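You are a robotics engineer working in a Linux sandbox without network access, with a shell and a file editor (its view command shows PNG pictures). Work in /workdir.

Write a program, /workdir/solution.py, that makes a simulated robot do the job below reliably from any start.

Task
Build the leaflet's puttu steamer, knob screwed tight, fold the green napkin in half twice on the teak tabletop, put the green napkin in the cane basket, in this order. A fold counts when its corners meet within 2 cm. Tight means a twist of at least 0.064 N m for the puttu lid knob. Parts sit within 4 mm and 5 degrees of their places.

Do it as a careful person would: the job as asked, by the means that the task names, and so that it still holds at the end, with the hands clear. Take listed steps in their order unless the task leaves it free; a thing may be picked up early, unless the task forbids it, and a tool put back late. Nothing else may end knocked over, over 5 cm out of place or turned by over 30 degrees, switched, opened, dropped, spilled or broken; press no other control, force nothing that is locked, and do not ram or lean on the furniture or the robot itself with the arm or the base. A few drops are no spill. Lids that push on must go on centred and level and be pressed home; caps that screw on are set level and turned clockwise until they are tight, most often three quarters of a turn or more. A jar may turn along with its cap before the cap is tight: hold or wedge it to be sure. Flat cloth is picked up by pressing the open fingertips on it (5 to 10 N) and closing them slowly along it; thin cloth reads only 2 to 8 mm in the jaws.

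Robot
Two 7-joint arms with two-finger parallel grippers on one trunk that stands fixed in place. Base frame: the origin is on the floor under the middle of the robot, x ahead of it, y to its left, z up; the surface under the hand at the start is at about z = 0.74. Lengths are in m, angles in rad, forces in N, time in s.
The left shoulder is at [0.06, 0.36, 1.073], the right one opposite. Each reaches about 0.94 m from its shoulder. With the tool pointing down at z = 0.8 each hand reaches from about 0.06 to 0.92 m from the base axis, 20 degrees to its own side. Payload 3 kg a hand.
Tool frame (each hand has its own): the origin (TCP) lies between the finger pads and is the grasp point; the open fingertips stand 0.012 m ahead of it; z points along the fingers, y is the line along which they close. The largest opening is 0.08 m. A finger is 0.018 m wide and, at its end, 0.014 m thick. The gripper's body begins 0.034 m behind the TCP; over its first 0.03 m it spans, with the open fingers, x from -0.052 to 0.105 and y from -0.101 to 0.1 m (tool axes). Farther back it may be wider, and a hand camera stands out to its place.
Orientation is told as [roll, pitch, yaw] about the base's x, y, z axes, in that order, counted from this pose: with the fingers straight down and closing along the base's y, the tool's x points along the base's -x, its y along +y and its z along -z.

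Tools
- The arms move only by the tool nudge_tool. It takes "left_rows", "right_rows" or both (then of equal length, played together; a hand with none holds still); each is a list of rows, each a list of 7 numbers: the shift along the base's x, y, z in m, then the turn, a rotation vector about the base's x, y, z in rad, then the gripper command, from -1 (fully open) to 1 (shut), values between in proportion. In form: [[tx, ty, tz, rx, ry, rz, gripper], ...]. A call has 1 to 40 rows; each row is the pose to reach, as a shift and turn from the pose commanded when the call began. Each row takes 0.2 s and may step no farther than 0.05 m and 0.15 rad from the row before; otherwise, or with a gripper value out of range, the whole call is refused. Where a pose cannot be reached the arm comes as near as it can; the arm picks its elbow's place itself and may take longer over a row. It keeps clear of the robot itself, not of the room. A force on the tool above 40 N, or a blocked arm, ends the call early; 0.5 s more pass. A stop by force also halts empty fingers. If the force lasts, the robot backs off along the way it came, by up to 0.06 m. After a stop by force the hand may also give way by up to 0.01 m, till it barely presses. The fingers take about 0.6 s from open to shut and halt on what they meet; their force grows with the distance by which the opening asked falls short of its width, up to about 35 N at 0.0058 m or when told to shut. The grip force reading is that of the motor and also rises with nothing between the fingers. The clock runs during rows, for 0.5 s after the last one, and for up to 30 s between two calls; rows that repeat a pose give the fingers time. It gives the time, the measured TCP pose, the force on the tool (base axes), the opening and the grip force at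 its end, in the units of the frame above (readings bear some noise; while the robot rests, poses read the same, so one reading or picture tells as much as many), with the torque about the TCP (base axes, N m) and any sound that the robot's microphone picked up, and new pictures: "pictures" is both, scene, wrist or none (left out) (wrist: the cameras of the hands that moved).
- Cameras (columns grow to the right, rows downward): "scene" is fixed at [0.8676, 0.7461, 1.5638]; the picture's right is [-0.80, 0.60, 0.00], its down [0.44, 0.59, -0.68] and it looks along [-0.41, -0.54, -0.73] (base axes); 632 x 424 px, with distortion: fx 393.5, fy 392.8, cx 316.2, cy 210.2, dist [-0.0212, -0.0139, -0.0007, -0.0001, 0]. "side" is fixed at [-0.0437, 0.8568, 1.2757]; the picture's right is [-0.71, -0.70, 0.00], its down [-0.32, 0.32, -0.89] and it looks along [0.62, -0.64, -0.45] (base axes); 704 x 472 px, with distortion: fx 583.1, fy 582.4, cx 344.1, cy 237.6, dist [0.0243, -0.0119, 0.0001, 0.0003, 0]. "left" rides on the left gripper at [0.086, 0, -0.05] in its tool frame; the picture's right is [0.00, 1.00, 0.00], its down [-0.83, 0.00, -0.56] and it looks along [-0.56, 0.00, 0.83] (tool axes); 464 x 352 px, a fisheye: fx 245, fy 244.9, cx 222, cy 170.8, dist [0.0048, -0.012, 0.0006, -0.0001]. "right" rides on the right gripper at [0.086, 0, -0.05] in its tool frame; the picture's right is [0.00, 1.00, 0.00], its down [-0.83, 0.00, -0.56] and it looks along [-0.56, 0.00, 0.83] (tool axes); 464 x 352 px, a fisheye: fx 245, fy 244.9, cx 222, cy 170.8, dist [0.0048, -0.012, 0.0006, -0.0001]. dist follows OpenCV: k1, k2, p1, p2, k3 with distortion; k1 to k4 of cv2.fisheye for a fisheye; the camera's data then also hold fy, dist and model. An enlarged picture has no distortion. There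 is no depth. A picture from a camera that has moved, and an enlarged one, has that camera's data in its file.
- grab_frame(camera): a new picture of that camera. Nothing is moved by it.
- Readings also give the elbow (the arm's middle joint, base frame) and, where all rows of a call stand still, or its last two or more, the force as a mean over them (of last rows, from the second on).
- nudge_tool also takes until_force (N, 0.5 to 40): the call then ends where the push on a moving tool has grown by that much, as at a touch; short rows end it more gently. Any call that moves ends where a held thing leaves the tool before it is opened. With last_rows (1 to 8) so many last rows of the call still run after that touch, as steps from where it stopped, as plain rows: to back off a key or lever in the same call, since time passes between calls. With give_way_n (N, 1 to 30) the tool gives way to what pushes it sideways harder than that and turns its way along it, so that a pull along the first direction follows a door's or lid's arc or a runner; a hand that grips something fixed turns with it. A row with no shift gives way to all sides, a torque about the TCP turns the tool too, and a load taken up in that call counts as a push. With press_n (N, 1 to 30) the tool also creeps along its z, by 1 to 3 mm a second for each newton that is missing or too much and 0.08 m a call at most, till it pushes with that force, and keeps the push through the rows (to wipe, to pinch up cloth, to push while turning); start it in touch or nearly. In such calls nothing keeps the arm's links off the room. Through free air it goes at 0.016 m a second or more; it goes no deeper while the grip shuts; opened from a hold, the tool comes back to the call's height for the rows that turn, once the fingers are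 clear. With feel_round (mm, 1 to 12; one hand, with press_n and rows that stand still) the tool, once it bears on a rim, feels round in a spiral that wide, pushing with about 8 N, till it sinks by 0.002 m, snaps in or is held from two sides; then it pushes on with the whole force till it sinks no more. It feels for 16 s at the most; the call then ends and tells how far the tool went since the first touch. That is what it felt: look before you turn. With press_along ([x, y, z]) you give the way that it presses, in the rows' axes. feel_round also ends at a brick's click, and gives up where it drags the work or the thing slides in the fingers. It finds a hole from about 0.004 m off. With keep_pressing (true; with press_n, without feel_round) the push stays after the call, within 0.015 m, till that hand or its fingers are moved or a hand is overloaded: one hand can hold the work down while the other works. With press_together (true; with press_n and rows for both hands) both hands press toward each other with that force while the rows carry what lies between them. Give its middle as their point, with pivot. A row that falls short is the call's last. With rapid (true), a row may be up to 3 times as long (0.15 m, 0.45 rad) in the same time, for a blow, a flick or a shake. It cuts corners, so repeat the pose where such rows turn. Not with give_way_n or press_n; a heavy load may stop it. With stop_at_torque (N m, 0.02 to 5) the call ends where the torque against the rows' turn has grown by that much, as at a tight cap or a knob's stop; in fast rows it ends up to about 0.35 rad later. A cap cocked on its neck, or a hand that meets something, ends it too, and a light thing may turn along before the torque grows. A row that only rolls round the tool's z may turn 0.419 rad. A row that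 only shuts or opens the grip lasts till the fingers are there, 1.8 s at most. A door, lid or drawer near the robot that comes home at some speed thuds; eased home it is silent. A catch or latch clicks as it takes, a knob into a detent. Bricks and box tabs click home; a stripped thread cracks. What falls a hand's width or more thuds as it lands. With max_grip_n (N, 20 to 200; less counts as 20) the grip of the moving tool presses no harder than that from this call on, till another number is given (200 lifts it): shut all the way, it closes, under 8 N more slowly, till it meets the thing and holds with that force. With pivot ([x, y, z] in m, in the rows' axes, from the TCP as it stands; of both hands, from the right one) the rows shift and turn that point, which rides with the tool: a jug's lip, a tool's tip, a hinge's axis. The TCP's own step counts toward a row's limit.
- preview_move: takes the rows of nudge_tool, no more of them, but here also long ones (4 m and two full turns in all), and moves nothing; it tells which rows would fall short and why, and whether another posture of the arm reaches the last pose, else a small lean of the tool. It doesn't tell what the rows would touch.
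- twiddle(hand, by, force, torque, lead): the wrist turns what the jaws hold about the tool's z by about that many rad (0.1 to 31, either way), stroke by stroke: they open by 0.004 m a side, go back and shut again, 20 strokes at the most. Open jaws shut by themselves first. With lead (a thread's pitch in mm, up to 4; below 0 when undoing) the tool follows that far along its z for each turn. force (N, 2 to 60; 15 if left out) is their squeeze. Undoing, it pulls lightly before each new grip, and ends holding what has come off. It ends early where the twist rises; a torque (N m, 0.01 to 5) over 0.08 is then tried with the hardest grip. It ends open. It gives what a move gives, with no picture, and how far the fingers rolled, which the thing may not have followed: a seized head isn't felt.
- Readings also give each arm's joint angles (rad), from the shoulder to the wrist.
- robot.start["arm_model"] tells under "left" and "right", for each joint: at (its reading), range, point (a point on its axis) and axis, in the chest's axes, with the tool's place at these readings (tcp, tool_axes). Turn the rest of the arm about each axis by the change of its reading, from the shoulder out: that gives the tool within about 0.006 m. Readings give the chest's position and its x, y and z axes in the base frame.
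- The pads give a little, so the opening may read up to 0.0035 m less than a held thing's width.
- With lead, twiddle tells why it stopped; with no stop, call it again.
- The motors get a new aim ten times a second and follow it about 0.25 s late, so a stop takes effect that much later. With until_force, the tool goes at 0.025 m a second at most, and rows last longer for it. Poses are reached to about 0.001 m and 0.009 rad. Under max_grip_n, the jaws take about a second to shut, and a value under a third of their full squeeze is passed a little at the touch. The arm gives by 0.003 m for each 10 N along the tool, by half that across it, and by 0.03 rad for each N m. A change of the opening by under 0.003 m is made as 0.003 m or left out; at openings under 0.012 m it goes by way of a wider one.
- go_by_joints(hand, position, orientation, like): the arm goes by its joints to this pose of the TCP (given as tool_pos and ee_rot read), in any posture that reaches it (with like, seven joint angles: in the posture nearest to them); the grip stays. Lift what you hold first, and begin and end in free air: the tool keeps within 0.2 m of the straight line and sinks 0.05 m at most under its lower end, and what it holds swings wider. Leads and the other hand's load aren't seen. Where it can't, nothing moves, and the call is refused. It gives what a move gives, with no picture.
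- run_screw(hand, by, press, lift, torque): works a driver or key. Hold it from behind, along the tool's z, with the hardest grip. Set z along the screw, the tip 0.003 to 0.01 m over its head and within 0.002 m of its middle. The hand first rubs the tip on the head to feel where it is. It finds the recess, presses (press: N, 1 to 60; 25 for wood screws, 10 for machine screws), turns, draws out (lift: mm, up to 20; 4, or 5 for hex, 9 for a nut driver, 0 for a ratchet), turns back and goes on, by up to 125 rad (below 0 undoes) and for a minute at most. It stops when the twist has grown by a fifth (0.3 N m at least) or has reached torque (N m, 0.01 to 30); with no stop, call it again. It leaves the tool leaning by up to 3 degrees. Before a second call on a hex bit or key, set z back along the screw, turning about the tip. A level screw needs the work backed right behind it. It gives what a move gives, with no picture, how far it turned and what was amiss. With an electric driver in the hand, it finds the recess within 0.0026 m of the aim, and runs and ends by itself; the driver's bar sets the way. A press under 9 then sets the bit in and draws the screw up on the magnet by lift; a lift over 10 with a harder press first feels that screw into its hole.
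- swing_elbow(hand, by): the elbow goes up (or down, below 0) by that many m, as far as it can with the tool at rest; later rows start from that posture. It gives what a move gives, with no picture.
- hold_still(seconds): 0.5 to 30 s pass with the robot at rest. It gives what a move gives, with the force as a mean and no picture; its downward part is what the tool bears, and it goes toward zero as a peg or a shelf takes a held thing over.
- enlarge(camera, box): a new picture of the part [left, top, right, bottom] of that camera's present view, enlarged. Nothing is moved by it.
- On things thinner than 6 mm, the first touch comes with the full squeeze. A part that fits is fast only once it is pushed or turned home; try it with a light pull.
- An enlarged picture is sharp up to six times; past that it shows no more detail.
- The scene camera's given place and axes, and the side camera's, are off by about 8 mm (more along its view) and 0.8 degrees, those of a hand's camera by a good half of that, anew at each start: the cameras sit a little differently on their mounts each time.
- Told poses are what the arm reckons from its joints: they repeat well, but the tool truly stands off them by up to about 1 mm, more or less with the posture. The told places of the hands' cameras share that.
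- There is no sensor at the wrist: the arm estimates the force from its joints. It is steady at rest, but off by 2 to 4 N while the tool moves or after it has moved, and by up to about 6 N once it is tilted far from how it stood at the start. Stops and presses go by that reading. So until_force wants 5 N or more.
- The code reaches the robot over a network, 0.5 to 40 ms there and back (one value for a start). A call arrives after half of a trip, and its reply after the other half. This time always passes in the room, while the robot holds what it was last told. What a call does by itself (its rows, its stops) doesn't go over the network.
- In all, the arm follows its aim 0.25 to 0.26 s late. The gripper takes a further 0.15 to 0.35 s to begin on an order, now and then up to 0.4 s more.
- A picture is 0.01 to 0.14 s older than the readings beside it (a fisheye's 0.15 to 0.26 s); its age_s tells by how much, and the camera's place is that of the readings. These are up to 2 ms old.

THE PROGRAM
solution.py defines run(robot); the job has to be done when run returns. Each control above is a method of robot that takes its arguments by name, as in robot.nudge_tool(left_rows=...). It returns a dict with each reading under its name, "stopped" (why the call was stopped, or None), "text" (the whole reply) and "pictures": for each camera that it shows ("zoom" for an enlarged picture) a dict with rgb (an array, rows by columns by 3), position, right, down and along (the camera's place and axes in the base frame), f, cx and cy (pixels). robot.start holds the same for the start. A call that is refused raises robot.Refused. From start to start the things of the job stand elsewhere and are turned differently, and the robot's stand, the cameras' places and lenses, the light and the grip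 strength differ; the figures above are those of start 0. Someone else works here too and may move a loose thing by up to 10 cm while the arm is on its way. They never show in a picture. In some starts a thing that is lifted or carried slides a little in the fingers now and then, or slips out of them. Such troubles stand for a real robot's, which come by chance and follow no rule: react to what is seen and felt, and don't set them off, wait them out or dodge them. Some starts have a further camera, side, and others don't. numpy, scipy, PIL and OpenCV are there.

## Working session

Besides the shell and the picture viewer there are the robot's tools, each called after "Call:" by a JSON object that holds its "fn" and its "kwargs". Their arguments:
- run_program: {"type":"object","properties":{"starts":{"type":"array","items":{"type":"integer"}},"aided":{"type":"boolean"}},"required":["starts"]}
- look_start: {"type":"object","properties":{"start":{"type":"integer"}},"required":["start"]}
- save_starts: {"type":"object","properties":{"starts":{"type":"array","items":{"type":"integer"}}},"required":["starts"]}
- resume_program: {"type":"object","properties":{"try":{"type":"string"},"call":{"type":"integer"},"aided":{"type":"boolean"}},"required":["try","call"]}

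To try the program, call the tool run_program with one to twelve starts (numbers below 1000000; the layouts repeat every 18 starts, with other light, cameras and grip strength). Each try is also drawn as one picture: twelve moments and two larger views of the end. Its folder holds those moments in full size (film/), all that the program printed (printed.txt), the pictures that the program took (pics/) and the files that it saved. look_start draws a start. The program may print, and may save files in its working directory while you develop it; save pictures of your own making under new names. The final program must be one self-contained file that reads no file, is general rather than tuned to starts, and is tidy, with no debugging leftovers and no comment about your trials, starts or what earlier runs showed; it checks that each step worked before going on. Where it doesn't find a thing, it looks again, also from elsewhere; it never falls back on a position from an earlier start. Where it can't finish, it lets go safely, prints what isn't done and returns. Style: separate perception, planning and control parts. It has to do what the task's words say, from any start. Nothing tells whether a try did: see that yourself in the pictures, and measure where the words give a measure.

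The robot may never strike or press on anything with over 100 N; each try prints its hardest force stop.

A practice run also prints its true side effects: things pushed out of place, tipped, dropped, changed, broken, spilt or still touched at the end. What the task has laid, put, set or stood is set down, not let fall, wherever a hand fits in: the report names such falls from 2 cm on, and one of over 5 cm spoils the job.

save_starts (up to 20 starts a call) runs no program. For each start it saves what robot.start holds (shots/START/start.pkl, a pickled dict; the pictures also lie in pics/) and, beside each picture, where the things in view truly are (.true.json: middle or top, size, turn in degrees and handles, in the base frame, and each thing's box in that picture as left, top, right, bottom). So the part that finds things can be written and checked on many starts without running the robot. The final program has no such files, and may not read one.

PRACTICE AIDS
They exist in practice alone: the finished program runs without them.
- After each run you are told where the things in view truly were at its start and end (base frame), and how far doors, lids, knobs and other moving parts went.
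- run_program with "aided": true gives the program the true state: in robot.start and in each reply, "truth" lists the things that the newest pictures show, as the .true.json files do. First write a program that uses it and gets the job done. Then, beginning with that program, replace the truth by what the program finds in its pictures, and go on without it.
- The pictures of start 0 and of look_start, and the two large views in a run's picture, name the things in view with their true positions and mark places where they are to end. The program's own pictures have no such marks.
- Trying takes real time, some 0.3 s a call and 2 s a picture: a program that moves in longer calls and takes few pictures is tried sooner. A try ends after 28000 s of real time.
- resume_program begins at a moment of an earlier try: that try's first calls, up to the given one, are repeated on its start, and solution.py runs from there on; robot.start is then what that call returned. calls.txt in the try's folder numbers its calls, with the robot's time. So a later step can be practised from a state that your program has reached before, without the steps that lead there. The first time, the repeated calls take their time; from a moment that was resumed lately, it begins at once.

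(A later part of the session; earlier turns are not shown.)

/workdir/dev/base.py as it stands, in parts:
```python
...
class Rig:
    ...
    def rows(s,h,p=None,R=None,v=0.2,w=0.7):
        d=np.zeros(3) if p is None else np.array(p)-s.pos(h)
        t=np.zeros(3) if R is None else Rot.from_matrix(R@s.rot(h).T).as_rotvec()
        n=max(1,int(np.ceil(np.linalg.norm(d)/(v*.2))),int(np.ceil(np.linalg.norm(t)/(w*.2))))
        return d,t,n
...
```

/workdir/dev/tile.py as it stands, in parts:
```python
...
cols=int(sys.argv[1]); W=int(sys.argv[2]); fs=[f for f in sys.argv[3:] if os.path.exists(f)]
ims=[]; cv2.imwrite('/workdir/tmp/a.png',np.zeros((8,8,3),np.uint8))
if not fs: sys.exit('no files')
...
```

Call:
{"fn": "run_program", "kwargs": {"starts": [0,1,2,3,4,9,13,16], "aided": true}}

```text
start 0: the program ran to its end; ended at 348 s after 120 calls; force stops 1, the hardest at 40 N; side effects: green napkin is still touched; picture: runs/028_start0/film.png
truly, at the start (base frame, m): puttu pot middle [0.541, 0.308, 0.799], turned -25.0 degrees; steam nozzle middle [0.374, 0.277, 0.772], turned 92.0 degrees; sieve disc middle [0.659, 0.395, 0.764], turned 101.0 degrees; puttu cup lid middle [0.563, 0.477, 0.77], turned -167.0 degrees; puttu cup middle [0.405, 0.494, 0.781], turned 59.0 degrees; puttu lid knob middle [0.397, 0.352, 0.759], turned -100.0 degrees; green napkin middle [0.493, -0.021, 0.764], its own corners [[0.524, -0.028, 0.741], [0.47, 0.065, 0.741], [0.427, 0.028, 0.757], [0.575, -0.16, 0.754]], 18% lying open; teak tabletop top [0.685, 0.003, 0.74], turned -90.0 degrees; cane basket top [0.485, -0.307, 0.745], turned -97.0 degrees; yellow prep board middle [0.497, 0.361, 0.745], turned -88.0 degrees; puttu steamer leaflet middle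 [0.845, 0.402, 0.873], turned -75.0 degrees; cane basket middle [0.485, -0.307, 0.757], turned -97.0 degrees
truly, at the end (base frame, m): puttu pot middle [0.54, 0.693, 0.789], turned -25.0 degrees; steam nozzle middle [0.374, 0.277, 0.772], turned 92.0 degrees; sieve disc middle [0.659, 0.395, 0.764], turned 101.0 degrees; puttu cup lid middle [0.563, 0.477, 0.77], turned -167.0 degrees; puttu cup middle [0.405, 0.494, 0.781], turned 59.0 degrees; puttu lid knob middle [0.397, 0.352, 0.759], turned -100.0 degrees; green napkin middle [0.582, -0.121, 0.879], its own corners [[0.74, -0.177, 1.046], [0.446, -0.1, 1.032], [0.416, -0.044, 0.741], [0.762, -0.1, 0.749]], 25% lying open; teak tabletop top [0.685, 0.003, 0.74], turned -90.0 degrees; cane basket top [0.485, -0.307, 0.745], turned -97.0 degrees; cane basket middle [0.485, -0.307, 0.757], turned -97.0 degrees

start 1: the program ran to its end; ended at 3 s after 2 calls; force stops 2, the hardest at 40 N; side effects: none; picture: runs/028_start1/film.png
truly, at the start (base frame, m): puttu pot middle [0.554, 0.429, 0.799], turned -33.0 degrees; steam nozzle middle [0.418, 0.459, 0.772], turned 89.0 degrees; sieve disc middle [0.722, 0.517, 0.761], turned 92.0 degrees; puttu cup lid middle [0.609, 0.65, 0.77], turned -153.0 degrees; puttu cup middle [0.465, 0.613, 0.781], turned 179.0 degrees; puttu lid knob middle [0.409, 0.549, 0.759], turned 89.0 degrees; green napkin middle [0.589, 0.264, 0.764], its own corners [[0.602, 0.25, 0.742], [0.609, 0.36, 0.741], [0.546, 0.336, 0.743], [0.598, 0.119, 0.747]], 18% lying open; teak tabletop top [0.735, 0.203, 0.74], turned -90.0 degrees; cane basket top [0.511, -0.165, 0.745], turned -77.0 degrees; yellow prep board middle [0.544, 0.537, 0.745], turned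 -91.0 degrees; cane basket middle [0.511, -0.165, 0.757], turned -77.0 degrees
truly, at the end (base frame, m): puttu pot middle [0.554, 0.429, 0.799], turned -33.0 degrees; steam nozzle middle [0.418, 0.459, 0.772], turned 89.0 degrees; sieve disc middle [0.722, 0.517, 0.761], turned 92.0 degrees; puttu cup lid middle [0.609, 0.65, 0.77], turned -153.0 degrees; puttu cup middle [0.465, 0.613, 0.781], turned 179.0 degrees; puttu lid knob middle [0.409, 0.549, 0.759], turned 89.0 degrees; green napkin middle [0.589, 0.264, 0.764], its own corners [[0.602, 0.25, 0.742], [0.609, 0.36, 0.741], [0.546, 0.336, 0.743], [0.598, 0.119, 0.747]], 18% lying open; teak tabletop top [0.735, 0.203, 0.74], turned -90.0 degrees; cane basket top [0.511, -0.165, 0.745], turned -77.0 degrees; yellow prep board middle [0.544, 0.537, 0.745], turned -91.0 degrees

start 2: the program ran to its end; ended at 75 s after 37 calls; force stops 0; side effects: none; picture: runs/028_start2/film.png
truly, at the start (base frame, m): puttu pot middle [0.541, 0.332, 0.799], turned -93.0 degrees; steam nozzle middle [0.411, 0.259, 0.77], turned -131.0 degrees; sieve disc middle [0.662, 0.271, 0.764], turned -3.0 degrees; puttu cup lid middle [0.65, 0.476, 0.77], turned -144.0 degrees; puttu cup middle [0.468, 0.471, 0.781], turned 177.0 degrees; puttu lid knob middle [0.695, 0.349, 0.759], turned 121.0 degrees; green napkin middle [0.605, 0.083, 0.763], its own corners [[0.636, 0.076, 0.74], [0.596, 0.179, 0.741], [0.554, 0.149, 0.754], [0.68, -0.015, 0.743]], 20% lying open; teak tabletop top [0.735, 0.053, 0.74], turned -90.0 degrees; cane basket top [0.551, -0.253, 0.745], turned -101.0 degrees; yellow prep board middle [0.544, 0.392, 0.745], turned -93.0 degrees; cane basket middle [0.551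, -0.253, 0.757], turned -101.0 degrees
truly, at the end (base frame, m): puttu pot middle [0.557, 0.721, 0.789], turned -92.0 degrees; steam nozzle middle [0.41, 0.259, 0.77], turned -131.0 degrees; sieve disc middle [0.662, 0.271, 0.764], turned -3.0 degrees; puttu cup lid middle [0.65, 0.476, 0.77], turned -144.0 degrees; puttu cup middle [0.468, 0.471, 0.781], turned 177.0 degrees; puttu lid knob middle [0.695, 0.349, 0.759], turned 121.0 degrees; green napkin middle [0.605, 0.083, 0.763], its own corners [[0.636, 0.076, 0.74], [0.596, 0.179, 0.741], [0.554, 0.149, 0.754], [0.68, -0.015, 0.743]], 20% lying open; teak tabletop top [0.735, 0.053, 0.74], turned -90.0 degrees; cane basket top [0.551, -0.253, 0.745], turned -101.0 degrees

start 3: the program ran to its end; ended at 332 s after 117 calls; force stops 0; side effects: none; picture: runs/028_start3/film.png
truly, at the start (base frame, m): puttu pot middle [0.482, 0.342, 0.799], turned -89.0 degrees; steam nozzle middle [0.348, 0.291, 0.772], turned -76.0 degrees; sieve disc middle [0.622, 0.361, 0.764], turned 5.0 degrees; puttu cup lid middle [0.543, 0.541, 0.768], turned 137.0 degrees; puttu cup middle [0.367, 0.497, 0.781], turned 173.0 degrees; puttu lid knob middle [0.387, 0.388, 0.759], turned 102.0 degrees; green napkin middle [0.569, 0.015, 0.762], its own corners [[0.592, 0.004, 0.741], [0.597, 0.109, 0.741], [0.552, 0.096, 0.742], [0.497, -0.102, 0.741]], 22% lying open; teak tabletop top [0.685, 0.053, 0.74], turned -90.0 degrees; cane basket top [0.53, -0.283, 0.745], turned -83.0 degrees; yellow prep board middle [0.481, 0.402, 0.745], turned -89.0 degrees; cane basket middle [0.53, -0.283, 0.757], turned -83.0 degrees
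truly, at the end (base frame, m): puttu pot middle [0.393, 0.729, 0.789], turned -91.0 degrees; steam nozzle middle [0.348, 0.291, 0.772], turned -76.0 degrees; sieve disc middle [0.622, 0.361, 0.764], turned 5.0 degrees; puttu cup lid middle [0.543, 0.541, 0.768], turned 137.0 degrees; puttu cup middle [0.367, 0.497, 0.781], turned 173.0 degrees; puttu lid knob middle [0.387, 0.388, 0.759], turned 102.0 degrees; green napkin middle [0.63, 0.044, 0.742], its own corners [[0.77, -0.099, 0.752], [0.44, -0.097, 0.743], [0.482, 0.241, 0.741], [0.818, 0.19, 0.741]], 93% lying open; teak tabletop top [0.685, 0.053, 0.74], turned -90.0 degrees; cane basket top [0.53, -0.283, 0.745], turned -83.0 degrees

start 4: the program ran to its end; ended at 271 s after 103 calls; force stops 0; side effects: green napkin is still touched; picture: runs/028_start4/film.png
truly, at the start (base frame, m): puttu pot middle [0.436, 0.377, 0.799], turned -89.0 degrees; steam nozzle middle [0.293, 0.362, 0.772], turned -133.0 degrees; sieve disc middle [0.595, 0.319, 0.764], turned 137.0 degrees; puttu cup lid middle [0.579, 0.486, 0.77], turned -108.0 degrees; puttu cup middle [0.362, 0.573, 0.781], turned 54.0 degrees; puttu lid knob middle [0.3, 0.446, 0.759], turned 91.0 degrees; green napkin middle [0.431, 0.057, 0.762], its own corners [[0.456, 0.057, 0.741], [0.423, 0.158, 0.741], [0.382, 0.112, 0.771], [0.447, -0.089, 0.741]], 23% lying open; teak tabletop top [0.635, 0.103, 0.74], turned -90.0 degrees; cane basket top [0.417, -0.27, 0.745], turned -77.0 degrees; yellow prep board middle [0.435, 0.437, 0.745], turned -89.0 degrees; puttu steamer leaflet middle [0.785, 0.503, 0.873], turned -97.0 degrees
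truly, at the end (base frame, m): puttu pot middle [0.52, 0.768, 0.789], turned -91.0 degrees; steam nozzle middle [0.293, 0.362, 0.772], turned -133.0 degrees; sieve disc middle [0.595, 0.319, 0.764], turned 137.0 degrees; puttu cup lid middle [0.579, 0.486, 0.77], turned -108.0 degrees; puttu cup middle [0.362, 0.573, 0.781], turned 54.0 degrees; puttu lid knob middle [0.3, 0.446, 0.759], turned 91.0 degrees; green napkin middle [0.536, 0.009, 0.761], its own corners [[0.358, -0.091, 0.781], [0.377, 0.149, 0.749], [0.715, 0.164, 0.749], [0.673, -0.179, 0.751]], 82% lying open; teak tabletop top [0.635, 0.103, 0.74], turned -90.0 degrees; cane basket top [0.417, -0.27, 0.745], turned -77.0 degrees; cane basket middle [0.417, -0.27, 0.757], turned -77.0 degrees; yellow prep board middle [0.436, 0.437, 0.745], turned -89.0 degrees

start 9: the program ran to its end; ended at 412 s after 147 calls; force stops 1, the hardest at 40 N; side effects: green napkin is still touched; picture: runs/028_start9/film.png
truly, at the start (base frame, m): puttu pot middle [0.572, 0.367, 0.799], turned 49.0 degrees; steam nozzle middle [0.427, 0.366, 0.772], turned 94.0 degrees; sieve disc middle [0.71, 0.441, 0.764], turned 108.0 degrees; puttu cup lid middle [0.626, 0.566, 0.77], turned -162.0 degrees; puttu cup middle [0.486, 0.523, 0.781], turned -176.0 degrees; puttu lid knob middle [0.378, 0.434, 0.759], turned -135.0 degrees; green napkin middle [0.516, 0.071, 0.76], its own corners [[0.542, 0.069, 0.741], [0.518, 0.167, 0.741], [0.463, 0.123, 0.759], [0.549, -0.071, 0.741]], 21% lying open; teak tabletop top [0.735, 0.103, 0.74], turned -90.0 degrees; cane basket top [0.532, -0.24, 0.745], turned -88.0 degrees; cane basket middle [0.532, -0.24, 0.757], turned -88.0 degrees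; yellow prep board middle [0.546, 0.455, 0.745], turned -86.0 degrees
truly, at the end (base frame, m): puttu pot middle [0.443, 0.783, 0.789], turned 47.0 degrees; steam nozzle middle [0.427, 0.366, 0.772], turned 94.0 degrees; sieve disc middle [0.71, 0.441, 0.764], turned 108.0 degrees; puttu cup lid middle [0.626, 0.566, 0.77], turned -162.0 degrees; puttu cup middle [0.486, 0.523, 0.781], turned -176.0 degrees; puttu lid knob middle [0.378, 0.434, 0.759], turned -135.0 degrees; green napkin middle [0.556, 0.054, 0.743], its own corners [[0.395, 0.164, 0.754], [0.401, 0.159, 0.746], [0.742, 0.097, 0.747], [0.73, 0.101, 0.746]], 49% lying open; teak tabletop top [0.735, 0.103, 0.74], turned -90.0 degrees; cane basket top [0.532, -0.24, 0.745], turned -88.0 degrees; cane basket middle [0.532, -0.24, 0.757], turned -88.0 degrees; yellow prep board middle [0.546, 0.455, 0.745], turned -86.0 degrees

start 13: the program ran to its end; ended at 77 s after 36 calls; force stops 0; side effects: none; picture: runs/028_start13/film.png
truly, at the start (base frame, m): puttu pot middle [0.502, 0.342, 0.799], turned 16.0 degrees; steam nozzle middle [0.346, 0.318, 0.772], turned -48.0 degrees; sieve disc middle [0.624, 0.39, 0.764], turned -156.0 degrees; puttu cup lid middle [0.618, 0.549, 0.77], turned -38.0 degrees; puttu cup middle [0.325, 0.561, 0.781], turned 98.0 degrees; puttu lid knob middle [0.396, 0.593, 0.752], turned 5.0 degrees; green napkin middle [0.551, 0.118, 0.766], its own corners [[0.583, 0.115, 0.741], [0.552, 0.223, 0.741], [0.504, 0.175, 0.768], [0.573, -0.035, 0.746]], 19% lying open; teak tabletop top [0.685, 0.103, 0.74], turned -90.0 degrees; cane basket top [0.469, -0.217, 0.745], turned -103.0 degrees; yellow prep board middle [0.496, 0.441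, 0.745], turned -88.0 degrees; cane basket middle [0.469, -0.217, 0.757], turned -103.0 degrees
truly, at the end (base frame, m): puttu pot middle [0.512, 0.77, 0.789], turned 17.0 degrees; steam nozzle middle [0.346, 0.318, 0.772], turned -48.0 degrees; sieve disc middle [0.624, 0.39, 0.764], turned -156.0 degrees; puttu cup lid middle [0.618, 0.549, 0.77], turned -38.0 degrees; puttu cup middle [0.325, 0.561, 0.781], turned 98.0 degrees; puttu lid knob middle [0.396, 0.593, 0.752], turned 5.0 degrees; green napkin middle [0.551, 0.118, 0.766], its own corners [[0.583, 0.115, 0.741], [0.552, 0.223, 0.741], [0.504, 0.175, 0.768], [0.573, -0.035, 0.746]], 19% lying open; teak tabletop top [0.685, 0.103, 0.74], turned -90.0 degrees; cane basket top [0.469, -0.217, 0.745], turned -103.0 degrees

start 16: the program ran to its end; ended at 343 s after 123 calls; force stops 1, the hardest at 40 N; side effects: none; picture: runs/028_start16/film.png
truly, at the start (base frame, m): puttu pot middle [0.469, 0.363, 0.799], turned 178.0 degrees; steam nozzle middle [0.337, 0.349, 0.772], turned -133.0 degrees; sieve disc middle [0.649, 0.443, 0.764], turned 110.0 degrees; puttu cup lid middle [0.576, 0.571, 0.77], turned 149.0 degrees; puttu cup middle [0.404, 0.566, 0.781], turned -74.0 degrees; puttu lid knob middle [0.32, 0.468, 0.759], turned -145.0 degrees; green napkin middle [0.502, 0.124, 0.765], its own corners [[0.527, 0.111, 0.741], [0.502, 0.224, 0.741], [0.442, 0.183, 0.774], [0.534, -0.045, 0.743]], 21% lying open; teak tabletop top [0.685, 0.103, 0.74], turned -90.0 degrees; cane basket top [0.502, -0.266, 0.745], turned -87.0 degrees; yellow prep board middle [0.489, 0.456, 0.745], turned -87.0 degrees; puttu steamer leaflet middle [0.822, 0.495, 0.873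], turned -87.0 degrees; cane basket middle [0.502, -0.266, 0.757], turned -87.0 degrees
truly, at the end (base frame, m): puttu pot middle [0.51, 0.786, 0.789], turned 178.0 degrees; steam nozzle middle [0.337, 0.349, 0.772], turned -133.0 degrees; sieve disc middle [0.649, 0.443, 0.764], turned 110.0 degrees; puttu cup lid middle [0.576, 0.571, 0.77], turned 149.0 degrees; puttu cup middle [0.404, 0.566, 0.781], turned -74.0 degrees; puttu lid knob middle [0.32, 0.468, 0.759], turned -145.0 degrees; green napkin middle [0.494, 0.012, 0.743], its own corners [[0.314, 0.17, 0.743], [0.654, 0.185, 0.741], [0.678, -0.144, 0.744], [0.374, -0.121, 0.748]], 87% lying open; teak tabletop top [0.685, 0.103, 0.74], turned -90.0 degrees; cane basket top [0.502, -0.266, 0.745], turned -87.0 degrees
```

```bash
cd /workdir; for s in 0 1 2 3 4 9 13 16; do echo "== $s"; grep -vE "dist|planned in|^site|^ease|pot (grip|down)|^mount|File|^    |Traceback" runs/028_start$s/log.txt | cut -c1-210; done
```

```text
== 0
  #22 t=63.1 nudge_tool stopped in row 1 (left hand): the force on the tool changed by as much as was asked; the commanded pose now lies on the row's line, as far along as the tool got
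a0 share 0.18 call 29 t 73.0 tips []
 PLAN a0 n 1 span 0.000 flipped False lean 0.0 end [ 0.7868 -0.1066  0.74  ] ang -15 sweep 41 {'r': (0, 1)}
  pinch True [0.006] call 35
a1 share 0.42 call 45 t 120.2 tips [np.float64(0.83)]
 PLAN a1 n 2 span 0.244 flipped False lean 0.0 end [0.375  0.0155 0.74  ] ang 180 sweep 72 {'r': (0, -1), 'l': (1, 1)}
  pinch True [0.002, 0.0016] call 51
  taut 0.24423797419236232 -> 0.2732002379208334
  #56 t=158.7 nudge_tool stopped in row 6 (right hand): the force on the tool passed its limit at 40 N (the readings are from after the stop); the commanded pose is now the measured one
a2 share 0.64 call 62 t 166.8 tips [np.float64(0.62), np.float64(0.91), np.float64(0.54)]
 PLAN a2 n 2 span 0.318 flipped False lean 0.0 end [ 0.7666 -0.0491  0.74  ] ang -15 sweep 62 {'l': (0, 1), 'r': (1, 1)}
  pinch True [0.006, 0.0018] call 68
  #71 t=199.8 nudge_tool stopped in row 9 (left hand): the force on the tool changed by as much as was asked; the commanded pose now lies on the row's line, as far along as the tool got
  taut 0.3182954769054839 -> 0.3225493834996561
a3 share 0.91 call 79 t 218.6 tips [np.float64(0.93), np.float64(0.92), np.float64(0.53), np.float64(0.88)]
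 PLAN a3 n 2 span 0.319 flipped False lean 0.0 end [0.4275 0.0155 0.74  ] ang 180 sweep -72 {'r': (0, -1), 'l': (1, 1)}
  pinch True [0.0051, 0.0019] call 85
  #88 t=254.9 nudge_tool stopped in row 10 (left hand): the force on the tool changed by as much as was asked; the commanded pose now lies on the row's line, as far along as the tool got
  taut 0.3187430396380005 -> 0.3266018015309428
a4 share 0.92 call 96 t 277.2 tips [np.float64(0.52), np.float64(0.82), np.float64(0.87), np.float64(0.85)]
 PLAN a4 n 2 span 0.288 flipped False lean 0.0 end [ 0.7589 -0.0311  0.74  ] ang -15 sweep -12 {'l': (0, 1), 'r': (1, 1)}
  pinch True [0.002, 0.0021] call 102
  #105 t=310.5 nudge_tool stopped in row 6 (right hand): the force on the tool changed by as much as was asked; the commanded pose now lies on the row's line, as far along as the tool got
  taut 0.2878183432139489 -> 0.27968275574671875
a5 share 0.93 call 113 t 329.3 tips [np.float64(0.64), np.float64(0.74), np.float64(0.84), np.float64(0.6)]
 PLAN a5 n 2 span 0.312 flipped False lean 0.0 end [0.414 0.018 0.74 ] ang 172 sweep -83 {'r': (0, -1), 'l': (1, 1)}
  pinch True [0.0021, 0.0023] call 119
  #120 t=348.1 nudge_tool left hand out of reach, approached as far as the arm can: row 10 (row 10: the arm would meet the other arm; short by 0.021 m and 0.0 rad)
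<run_path>.StepFailed: a hand did not get to its place (out of reach)

end t 348.1 real 916
== 1
  #1 t=2.5 go_by_joints stopped (right hand): the force on the tool passed its limit at 40 N (the readings are from after the stop); the commanded pose is now the measured one
  #2 t=3.4 nudge_tool stopped in row 2 (right hand): the force on the tool passed its limit at 40 N (the readings are from after the stop); the commanded pose is now the measured one
<run_path>.StepFailed: a hand did not get to its place (stopped in row 2 (right hand): the force on the tool passed its limit at 40 N (the readings are from after the stop); the commanded pose is now the measur

end t 3.4 real 4
== 2
  #22 t=62.5 nudge_tool stopped in row 1 (left hand): the force on the tool changed by as much as was asked; the commanded pose now lies on the row's line, as far along as the tool got
<run_path>.StepFailed: the napkin cannot be seen whole

end t 75.3 real 116
== 3
  #21 t=63.6 nudge_tool stopped in row 1 (left hand): the force on the tool changed by as much as was asked; the commanded pose now lies on the row's line, as far along as the tool got
a0 share 0.21 call 27 t 71.8 tips [np.float64(0.55)]
 PLAN a0 n 1 span 0.000 flipped False lean 0.0 end [ 0.3516 -0.1231  0.74  ] ang -142 sweep 38 {'l': (0, 1)}
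  pinch True [0.0022] call 32
a1 share 0.35 call 41 t 117.9 tips [np.float64(0.34), np.float64(0.8)]
 PLAN a1 n 1 span 0.000 flipped False lean 0.0 end [0.7888 0.1252 0.74  ] ang 15 sweep -110 {'l': (0, -1)}
  pinch True [0.0019] call 46
a2 share 0.42 call 55 t 157.3 tips [np.float64(0.47), np.float64(0.91)]
 PLAN a2 n 1 span 0.000 flipped False lean 0.0 end [0.7888 0.1252 0.74  ] ang 15 sweep 176 {'l': (0, -1)}
  pinch True [0.0019] call 60
a3 share 0.44 call 69 t 198.1 tips [np.float64(0.92), np.float64(0.93), np.float64(0.5)]
 PLAN a3 n 2 span 0.284 flipped False lean 0.0 end [0.7805 0.0396 0.74  ] ang -8 sweep 48 {'l': (0, -1), 'r': (1, 1)}
  pinch False [0.0, 0.0019] call 76
a4 share 0.44 call 83 t 231.1 tips [np.float64(0.93), np.float64(0.8), np.float64(0.39)]
 PLAN a4 n 2 span 0.253 flipped False lean 0.0 end [ 0.3635 -0.0004  0.74  ] ang -172 sweep -55 {'r': (0, -1), 'l': (1, 1)}
  pinch True [0.0022, 0.0022] call 89
  taut 0.25288932110199397 -> 0.28277857061665757
a5 share 0.80 call 100 t 291.6 tips [np.float64(0.38), np.float64(0.94)]
 PLAN a5 n 2 span 0.288 flipped False lean 0.0 end [0.7805 0.0396 0.74  ] ang -8 sweep -16 {'l': (0, -1), 'r': (1, 1)}
  pinch True [0.0015, 0.0022] call 106
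  #109 t=315.3 nudge_tool stopped in row 7 (right hand): the force on the tool changed by as much as was asked; the commanded pose now lies on the row's line, as far along as the tool got
  taut 0.2882146217359061 -> 0.2825886284295441
a6 share 0.91 call 117 t 332.1 tips [np.float64(0.91), np.float64(0.58), np.float64(0.9), np.float64(0.83)]
end t 332.1 real 955
== 4
  #22 t=63.1 nudge_tool stopped in row 1 (left hand): the force on the tool changed by as much as was asked; the commanded pose now lies on the row's line, as far along as the tool got
a0 share 0.23 call 33 t 75.9 tips []
 PLAN a0 n 1 span 0.000 flipped False lean 0.0 end [0.7729 0.1435 0.74  ] ang 7 sweep -118 {'l': (0, -1)}
  pinch True [0.0015] call 38
a1 share 0.33 call 47 t 111.7 tips [np.float64(0.49), np.float64(0.49)]
 PLAN a1 n 1 span 0.000 flipped False lean 0.0 end [0.7729 0.1435 0.74  ] ang 7 sweep -12 {'l': (0, -1)}
  pinch True [0.0075] call 53
a2 share 0.45 call 62 t 150.3 tips [np.float64(0.95), np.float64(0.57), np.float64(0.51)]
 PLAN a2 n 2 span 0.186 flipped False lean 0.0 end [0.325  0.0522 0.74  ] ang 180 sweep 16 {'r': (0, -1), 'l': (1, 1)}
  pinch True [0.0019, 0.0022] call 68
  #71 t=173.7 nudge_tool stopped in row 8 (left hand): the force on the tool changed by as much as was asked; the commanded pose now lies on the row's line, as far along as the tool got
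  taut 0.18616757875201898 -> 0.18490073641304644
a3 share 0.71 call 79 t 190.7 tips [np.float64(0.81), np.float64(0.97), np.float64(0.95), np.float64(0.38)]
 PLAN a3 n 2 span 0.258 flipped False lean 0.0 end [0.7285 0.0287 0.74  ] ang -8 sweep 83 {'l': (0, -1), 'r': (1, 1)}
  pinch True [0.0016, 0.0019] call 85
  #88 t=226.3 nudge_tool stopped in row 8 (left hand): the force on the tool changed by as much as was asked; the commanded pose now lies on the row's line, as far along as the tool got
  taut 0.2583286555948444 -> 0.2558234119713958
a4 share 0.91 call 96 t 244.5 tips [np.float64(0.88), np.float64(0.8), np.float64(0.92)]
 PLAN a4 n 2 span 0.217 flipped False lean 0.0 end [0.3115 0.0957 0.74  ] ang 172 sweep -2 {'r': (0, -1), 'l': (1, 1)}
  pinch True [0.0019, 0.0065] call 102
  #103 t=271.4 nudge_tool stopped in row 4 (left hand): the held thing left the tool; the commanded pose is now the measured one
<run_path>.StepFailed: a hand did not get to its place (stopped in row 4 (left hand): the held thing left the tool; the commanded pose is now the measured one)

end t 271.4 real 687
== 9
  #21 t=62.5 nudge_tool stopped in row 1 (left hand): the force on the tool changed by as much as was asked; the commanded pose now lies on the row's line, as far along as the tool got
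a0 share 0.21 call 27 t 71.5 tips []
 PLAN a0 n 1 span 0.000 flipped False lean 0.0 end [ 0.8131 -0.1575  0.74  ] ang -53 sweep -153 {'r': (0, 1)}
  pinch True [0.0044] call 33
a1 share 0.29 call 44 t 122.7 tips [np.float64(0.34), np.float64(0.52)]
 PLAN a1 n 1 span 0.000 flipped False lean 0.0 end [0.8148 0.1929 0.74  ] ang 30 sweep -47 {'l': (0, -1)}
  pinch True [0.0023] call 49
a2 share 0.40 call 60 t 159.5 tips [np.float64(0.94), np.float64(0.5), np.float64(0.84)]
 PLAN a2 n 1 span 0.000 flipped False lean 0.0 end [ 0.802  -0.1949  0.74  ] ang -60 sweep 89 {'r': (0, -1)}
  pinch True [0.0016] call 66
a3 share 0.35 call 76 t 204.4 tips [np.float64(0.91)]
 PLAN a3 n 1 span 0.000 flipped False lean 0.0 end [ 0.8131 -0.1575  0.74  ] ang -53 sweep -161 {'r': (0, 1)}
  pinch True [0.0016] call 82
a4 share 0.38 call 92 t 255.5 tips [np.float64(0.31), np.float64(0.58)]
 PLAN a4 n 2 span 0.274 flipped False lean 0.0 end [0.742  0.0929 0.74  ] ang 0 sweep -30 {'l': (0, -1), 'r': (1, 1)}
  pinch True [0.0022, 0.0019] call 98
  taut 0.273534801627522 -> 0.3039010036179545
a5 share 0.82 call 109 t 303.7 tips [np.float64(0.57), np.float64(0.79), np.float64(0.89)]
 PLAN a5 n 2 span 0.320 flipped False lean 0.0 end [0.406  0.0904 0.74  ] ang -172 sweep -66 {'r': (0, -1), 'l': (1, 1)}
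  pinch True [0.0018, 0.002] call 115
  taut 0.32023466784317073 -> 0.34953519136132766
a6 share 0.93 call 126 t 350.7 tips [np.float64(0.85), np.float64(0.93), np.float64(0.92), np.float64(0.82)]
 PLAN a6 n 2 span 0.328 flipped False lean 0.0 end [ 0.5508 -0.0123  0.74  ] ang -98 sweep 76 {'r': (0, -1), 'l': (1, 1)}
  pinch True [0.0019, 0.0019] call 132
b0 share 0.49 call 142 t 399.3 tips [np.float64(0.5), np.float64(0.65), np.float64(0.73), np.float64(0.9)]
 PLAN b0 n 2 span 0.146 flipped False lean 0.0 end [0.558  0.1329 0.74  ] ang 0 sweep 7 {'l': (0, -1), 'r': (1, 1)}
  #147 t=411.9 nudge_tool stopped in row 1 (right hand): the force on the tool passed its limit at 40 N (the readings are from after the stop); the commanded pose is now the measured one
<run_path>.StepFailed: a hand did not get to its place (stopped in row 1 (right hand): the force on the tool passed its limit at 40 N (the readings are from after the stop); the commanded pose is now the measur

end t 411.9 real 1089
== 13
  #21 t=62.6 nudge_tool stopped in row 1 (left hand): the force on the tool changed by as much as was asked; the commanded pose now lies on the row's line, as far along as the tool got
<run_path>.StepFailed: the napkin cannot be seen whole

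end t 76.9 real 112
== 16
  #23 t=65.2 nudge_tool stopped in row 1 (left hand): the force on the tool changed by as much as was asked; the commanded pose now lies on the row's line, as far along as the tool got
a0 share 0.20 call 29 t 73.9 tips [np.float64(0.68)]
 PLAN a0 n 1 span 0.000 flipped False lean 0.0 end [0.7868 0.1649 0.74  ] ang 15 sweep 83 {'l': (0, -1)}
  pinch True [0.0021] call 34
a1 share 0.36 call 44 t 116.5 tips [np.float64(0.31)]
 PLAN a1 n 1 span 0.000 flipped False lean 0.0 end [0.4539 0.2332 0.74  ] ang 128 sweep -50 {'r': (0, -1)}
  pinch True [0.0023] call 50
a2 share 0.43 call 59 t 159.0 tips [np.float64(0.36)]
 PLAN a2 n 1 span 0.000 flipped False lean 0.0 end [0.7868 0.1649 0.74  ] ang 15 sweep -105 {'l': (0, -1)}
  pinch True [0.0023] call 64
a3 share 0.43 call 74 t 198.3 tips [np.float64(0.33), np.float64(0.36), np.float64(0.36)]
 PLAN a3 n 1 span 0.000 flipped False lean 0.0 end [0.7868 0.1649 0.74  ] ang 15 sweep -1 {'l': (0, -1)}
  pinch True [0.0025] call 79
a4 share 0.47 call 89 t 234.1 tips [np.float64(0.69), np.float64(0.38)]
 PLAN a4 n 2 span 0.228 flipped False lean 0.0 end [0.7739 0.0362 0.74  ] ang -15 sweep 31 {'l': (0, 1), 'r': (1, 1)}
  pinch True [0.0017, 0.0025] call 95
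  #98 t=260.2 nudge_tool stopped in row 9 (left hand): the force on the tool changed by as much as was asked; the commanded pose now lies on the row's line, as far along as the tool got
  taut 0.2278659104137752 -> 0.23129868474778073
a5 share 0.70 call 106 t 287.5 tips [np.float64(0.4), np.float64(0.52), np.float64(0.88)]
 PLAN a5 n 2 span 0.272 flipped False lean 0.0 end [0.3615 0.0393 0.74  ] ang -172 sweep 16 {'r': (0, -1), 'l': (1, 1)}
  pinch True [0.0023, 0.0019] call 112
  taut 0.2723404831115965 -> 0.30178310091852395
  #117 t=335.2 nudge_tool stopped in row 8 (left hand): the force on the tool passed its limit at 40 N (the readings are from after the stop); the commanded pose is now the measured one
a6 share 0.87 call 123 t 343.3 tips [np.float64(0.9), np.float64(0.77), np.float64(0.73)]
end t 343.3 real 958
```

```bash
cd /workdir; cat > dev/seq.py <<'E'
#!/usr/bin/env python3
# seq.py RUN WIDTH starts... : one row of napkin pictures per start
import sys,cv2,glob,numpy as np,os
run,W=sys.argv[1],int(sys.argv[2]); pat=os.environ.get('PAT','[ab][0-9]*.png'); rows=[]
for s in sys.argv[3:]:
    r=[]
    for f in sorted(glob.glob(f'/workdir/runs/{run}_start{s}/{pat}'),key=os.path.getmtime if os.environ.get('MT') else None):
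        im=cv2.imread(f); k=W/max(620,*im.shape[:2]); im=cv2.resize(im,None,fx=k,fy=k,interpolation=cv2.INTER_AREA)[:W,:W]
        im=np.pad(im,((0,W-im.shape[0]),(0,W-im.shape[1]),(0,0))); cv2.putText(im,s+' '+os.path.basename(f)[:-4],(3,13),0,.45,(255,255,0),1); r.append(im)
    C=2000//W
    for i in range(0,len(r),C): rows.append(np.hstack(r[i:i+C]))
M=max(r.shape[1] for r in rows); cv2.imwrite('/workdir/tmp/a.png',np.vstack([np.pad(r,((0,0),(0,M-r.shape[1]),(0,0))) for r in rows]))
E
python3 dev/seq.py 028 285 0 3 4 9 16
```

```text
(no output)
```

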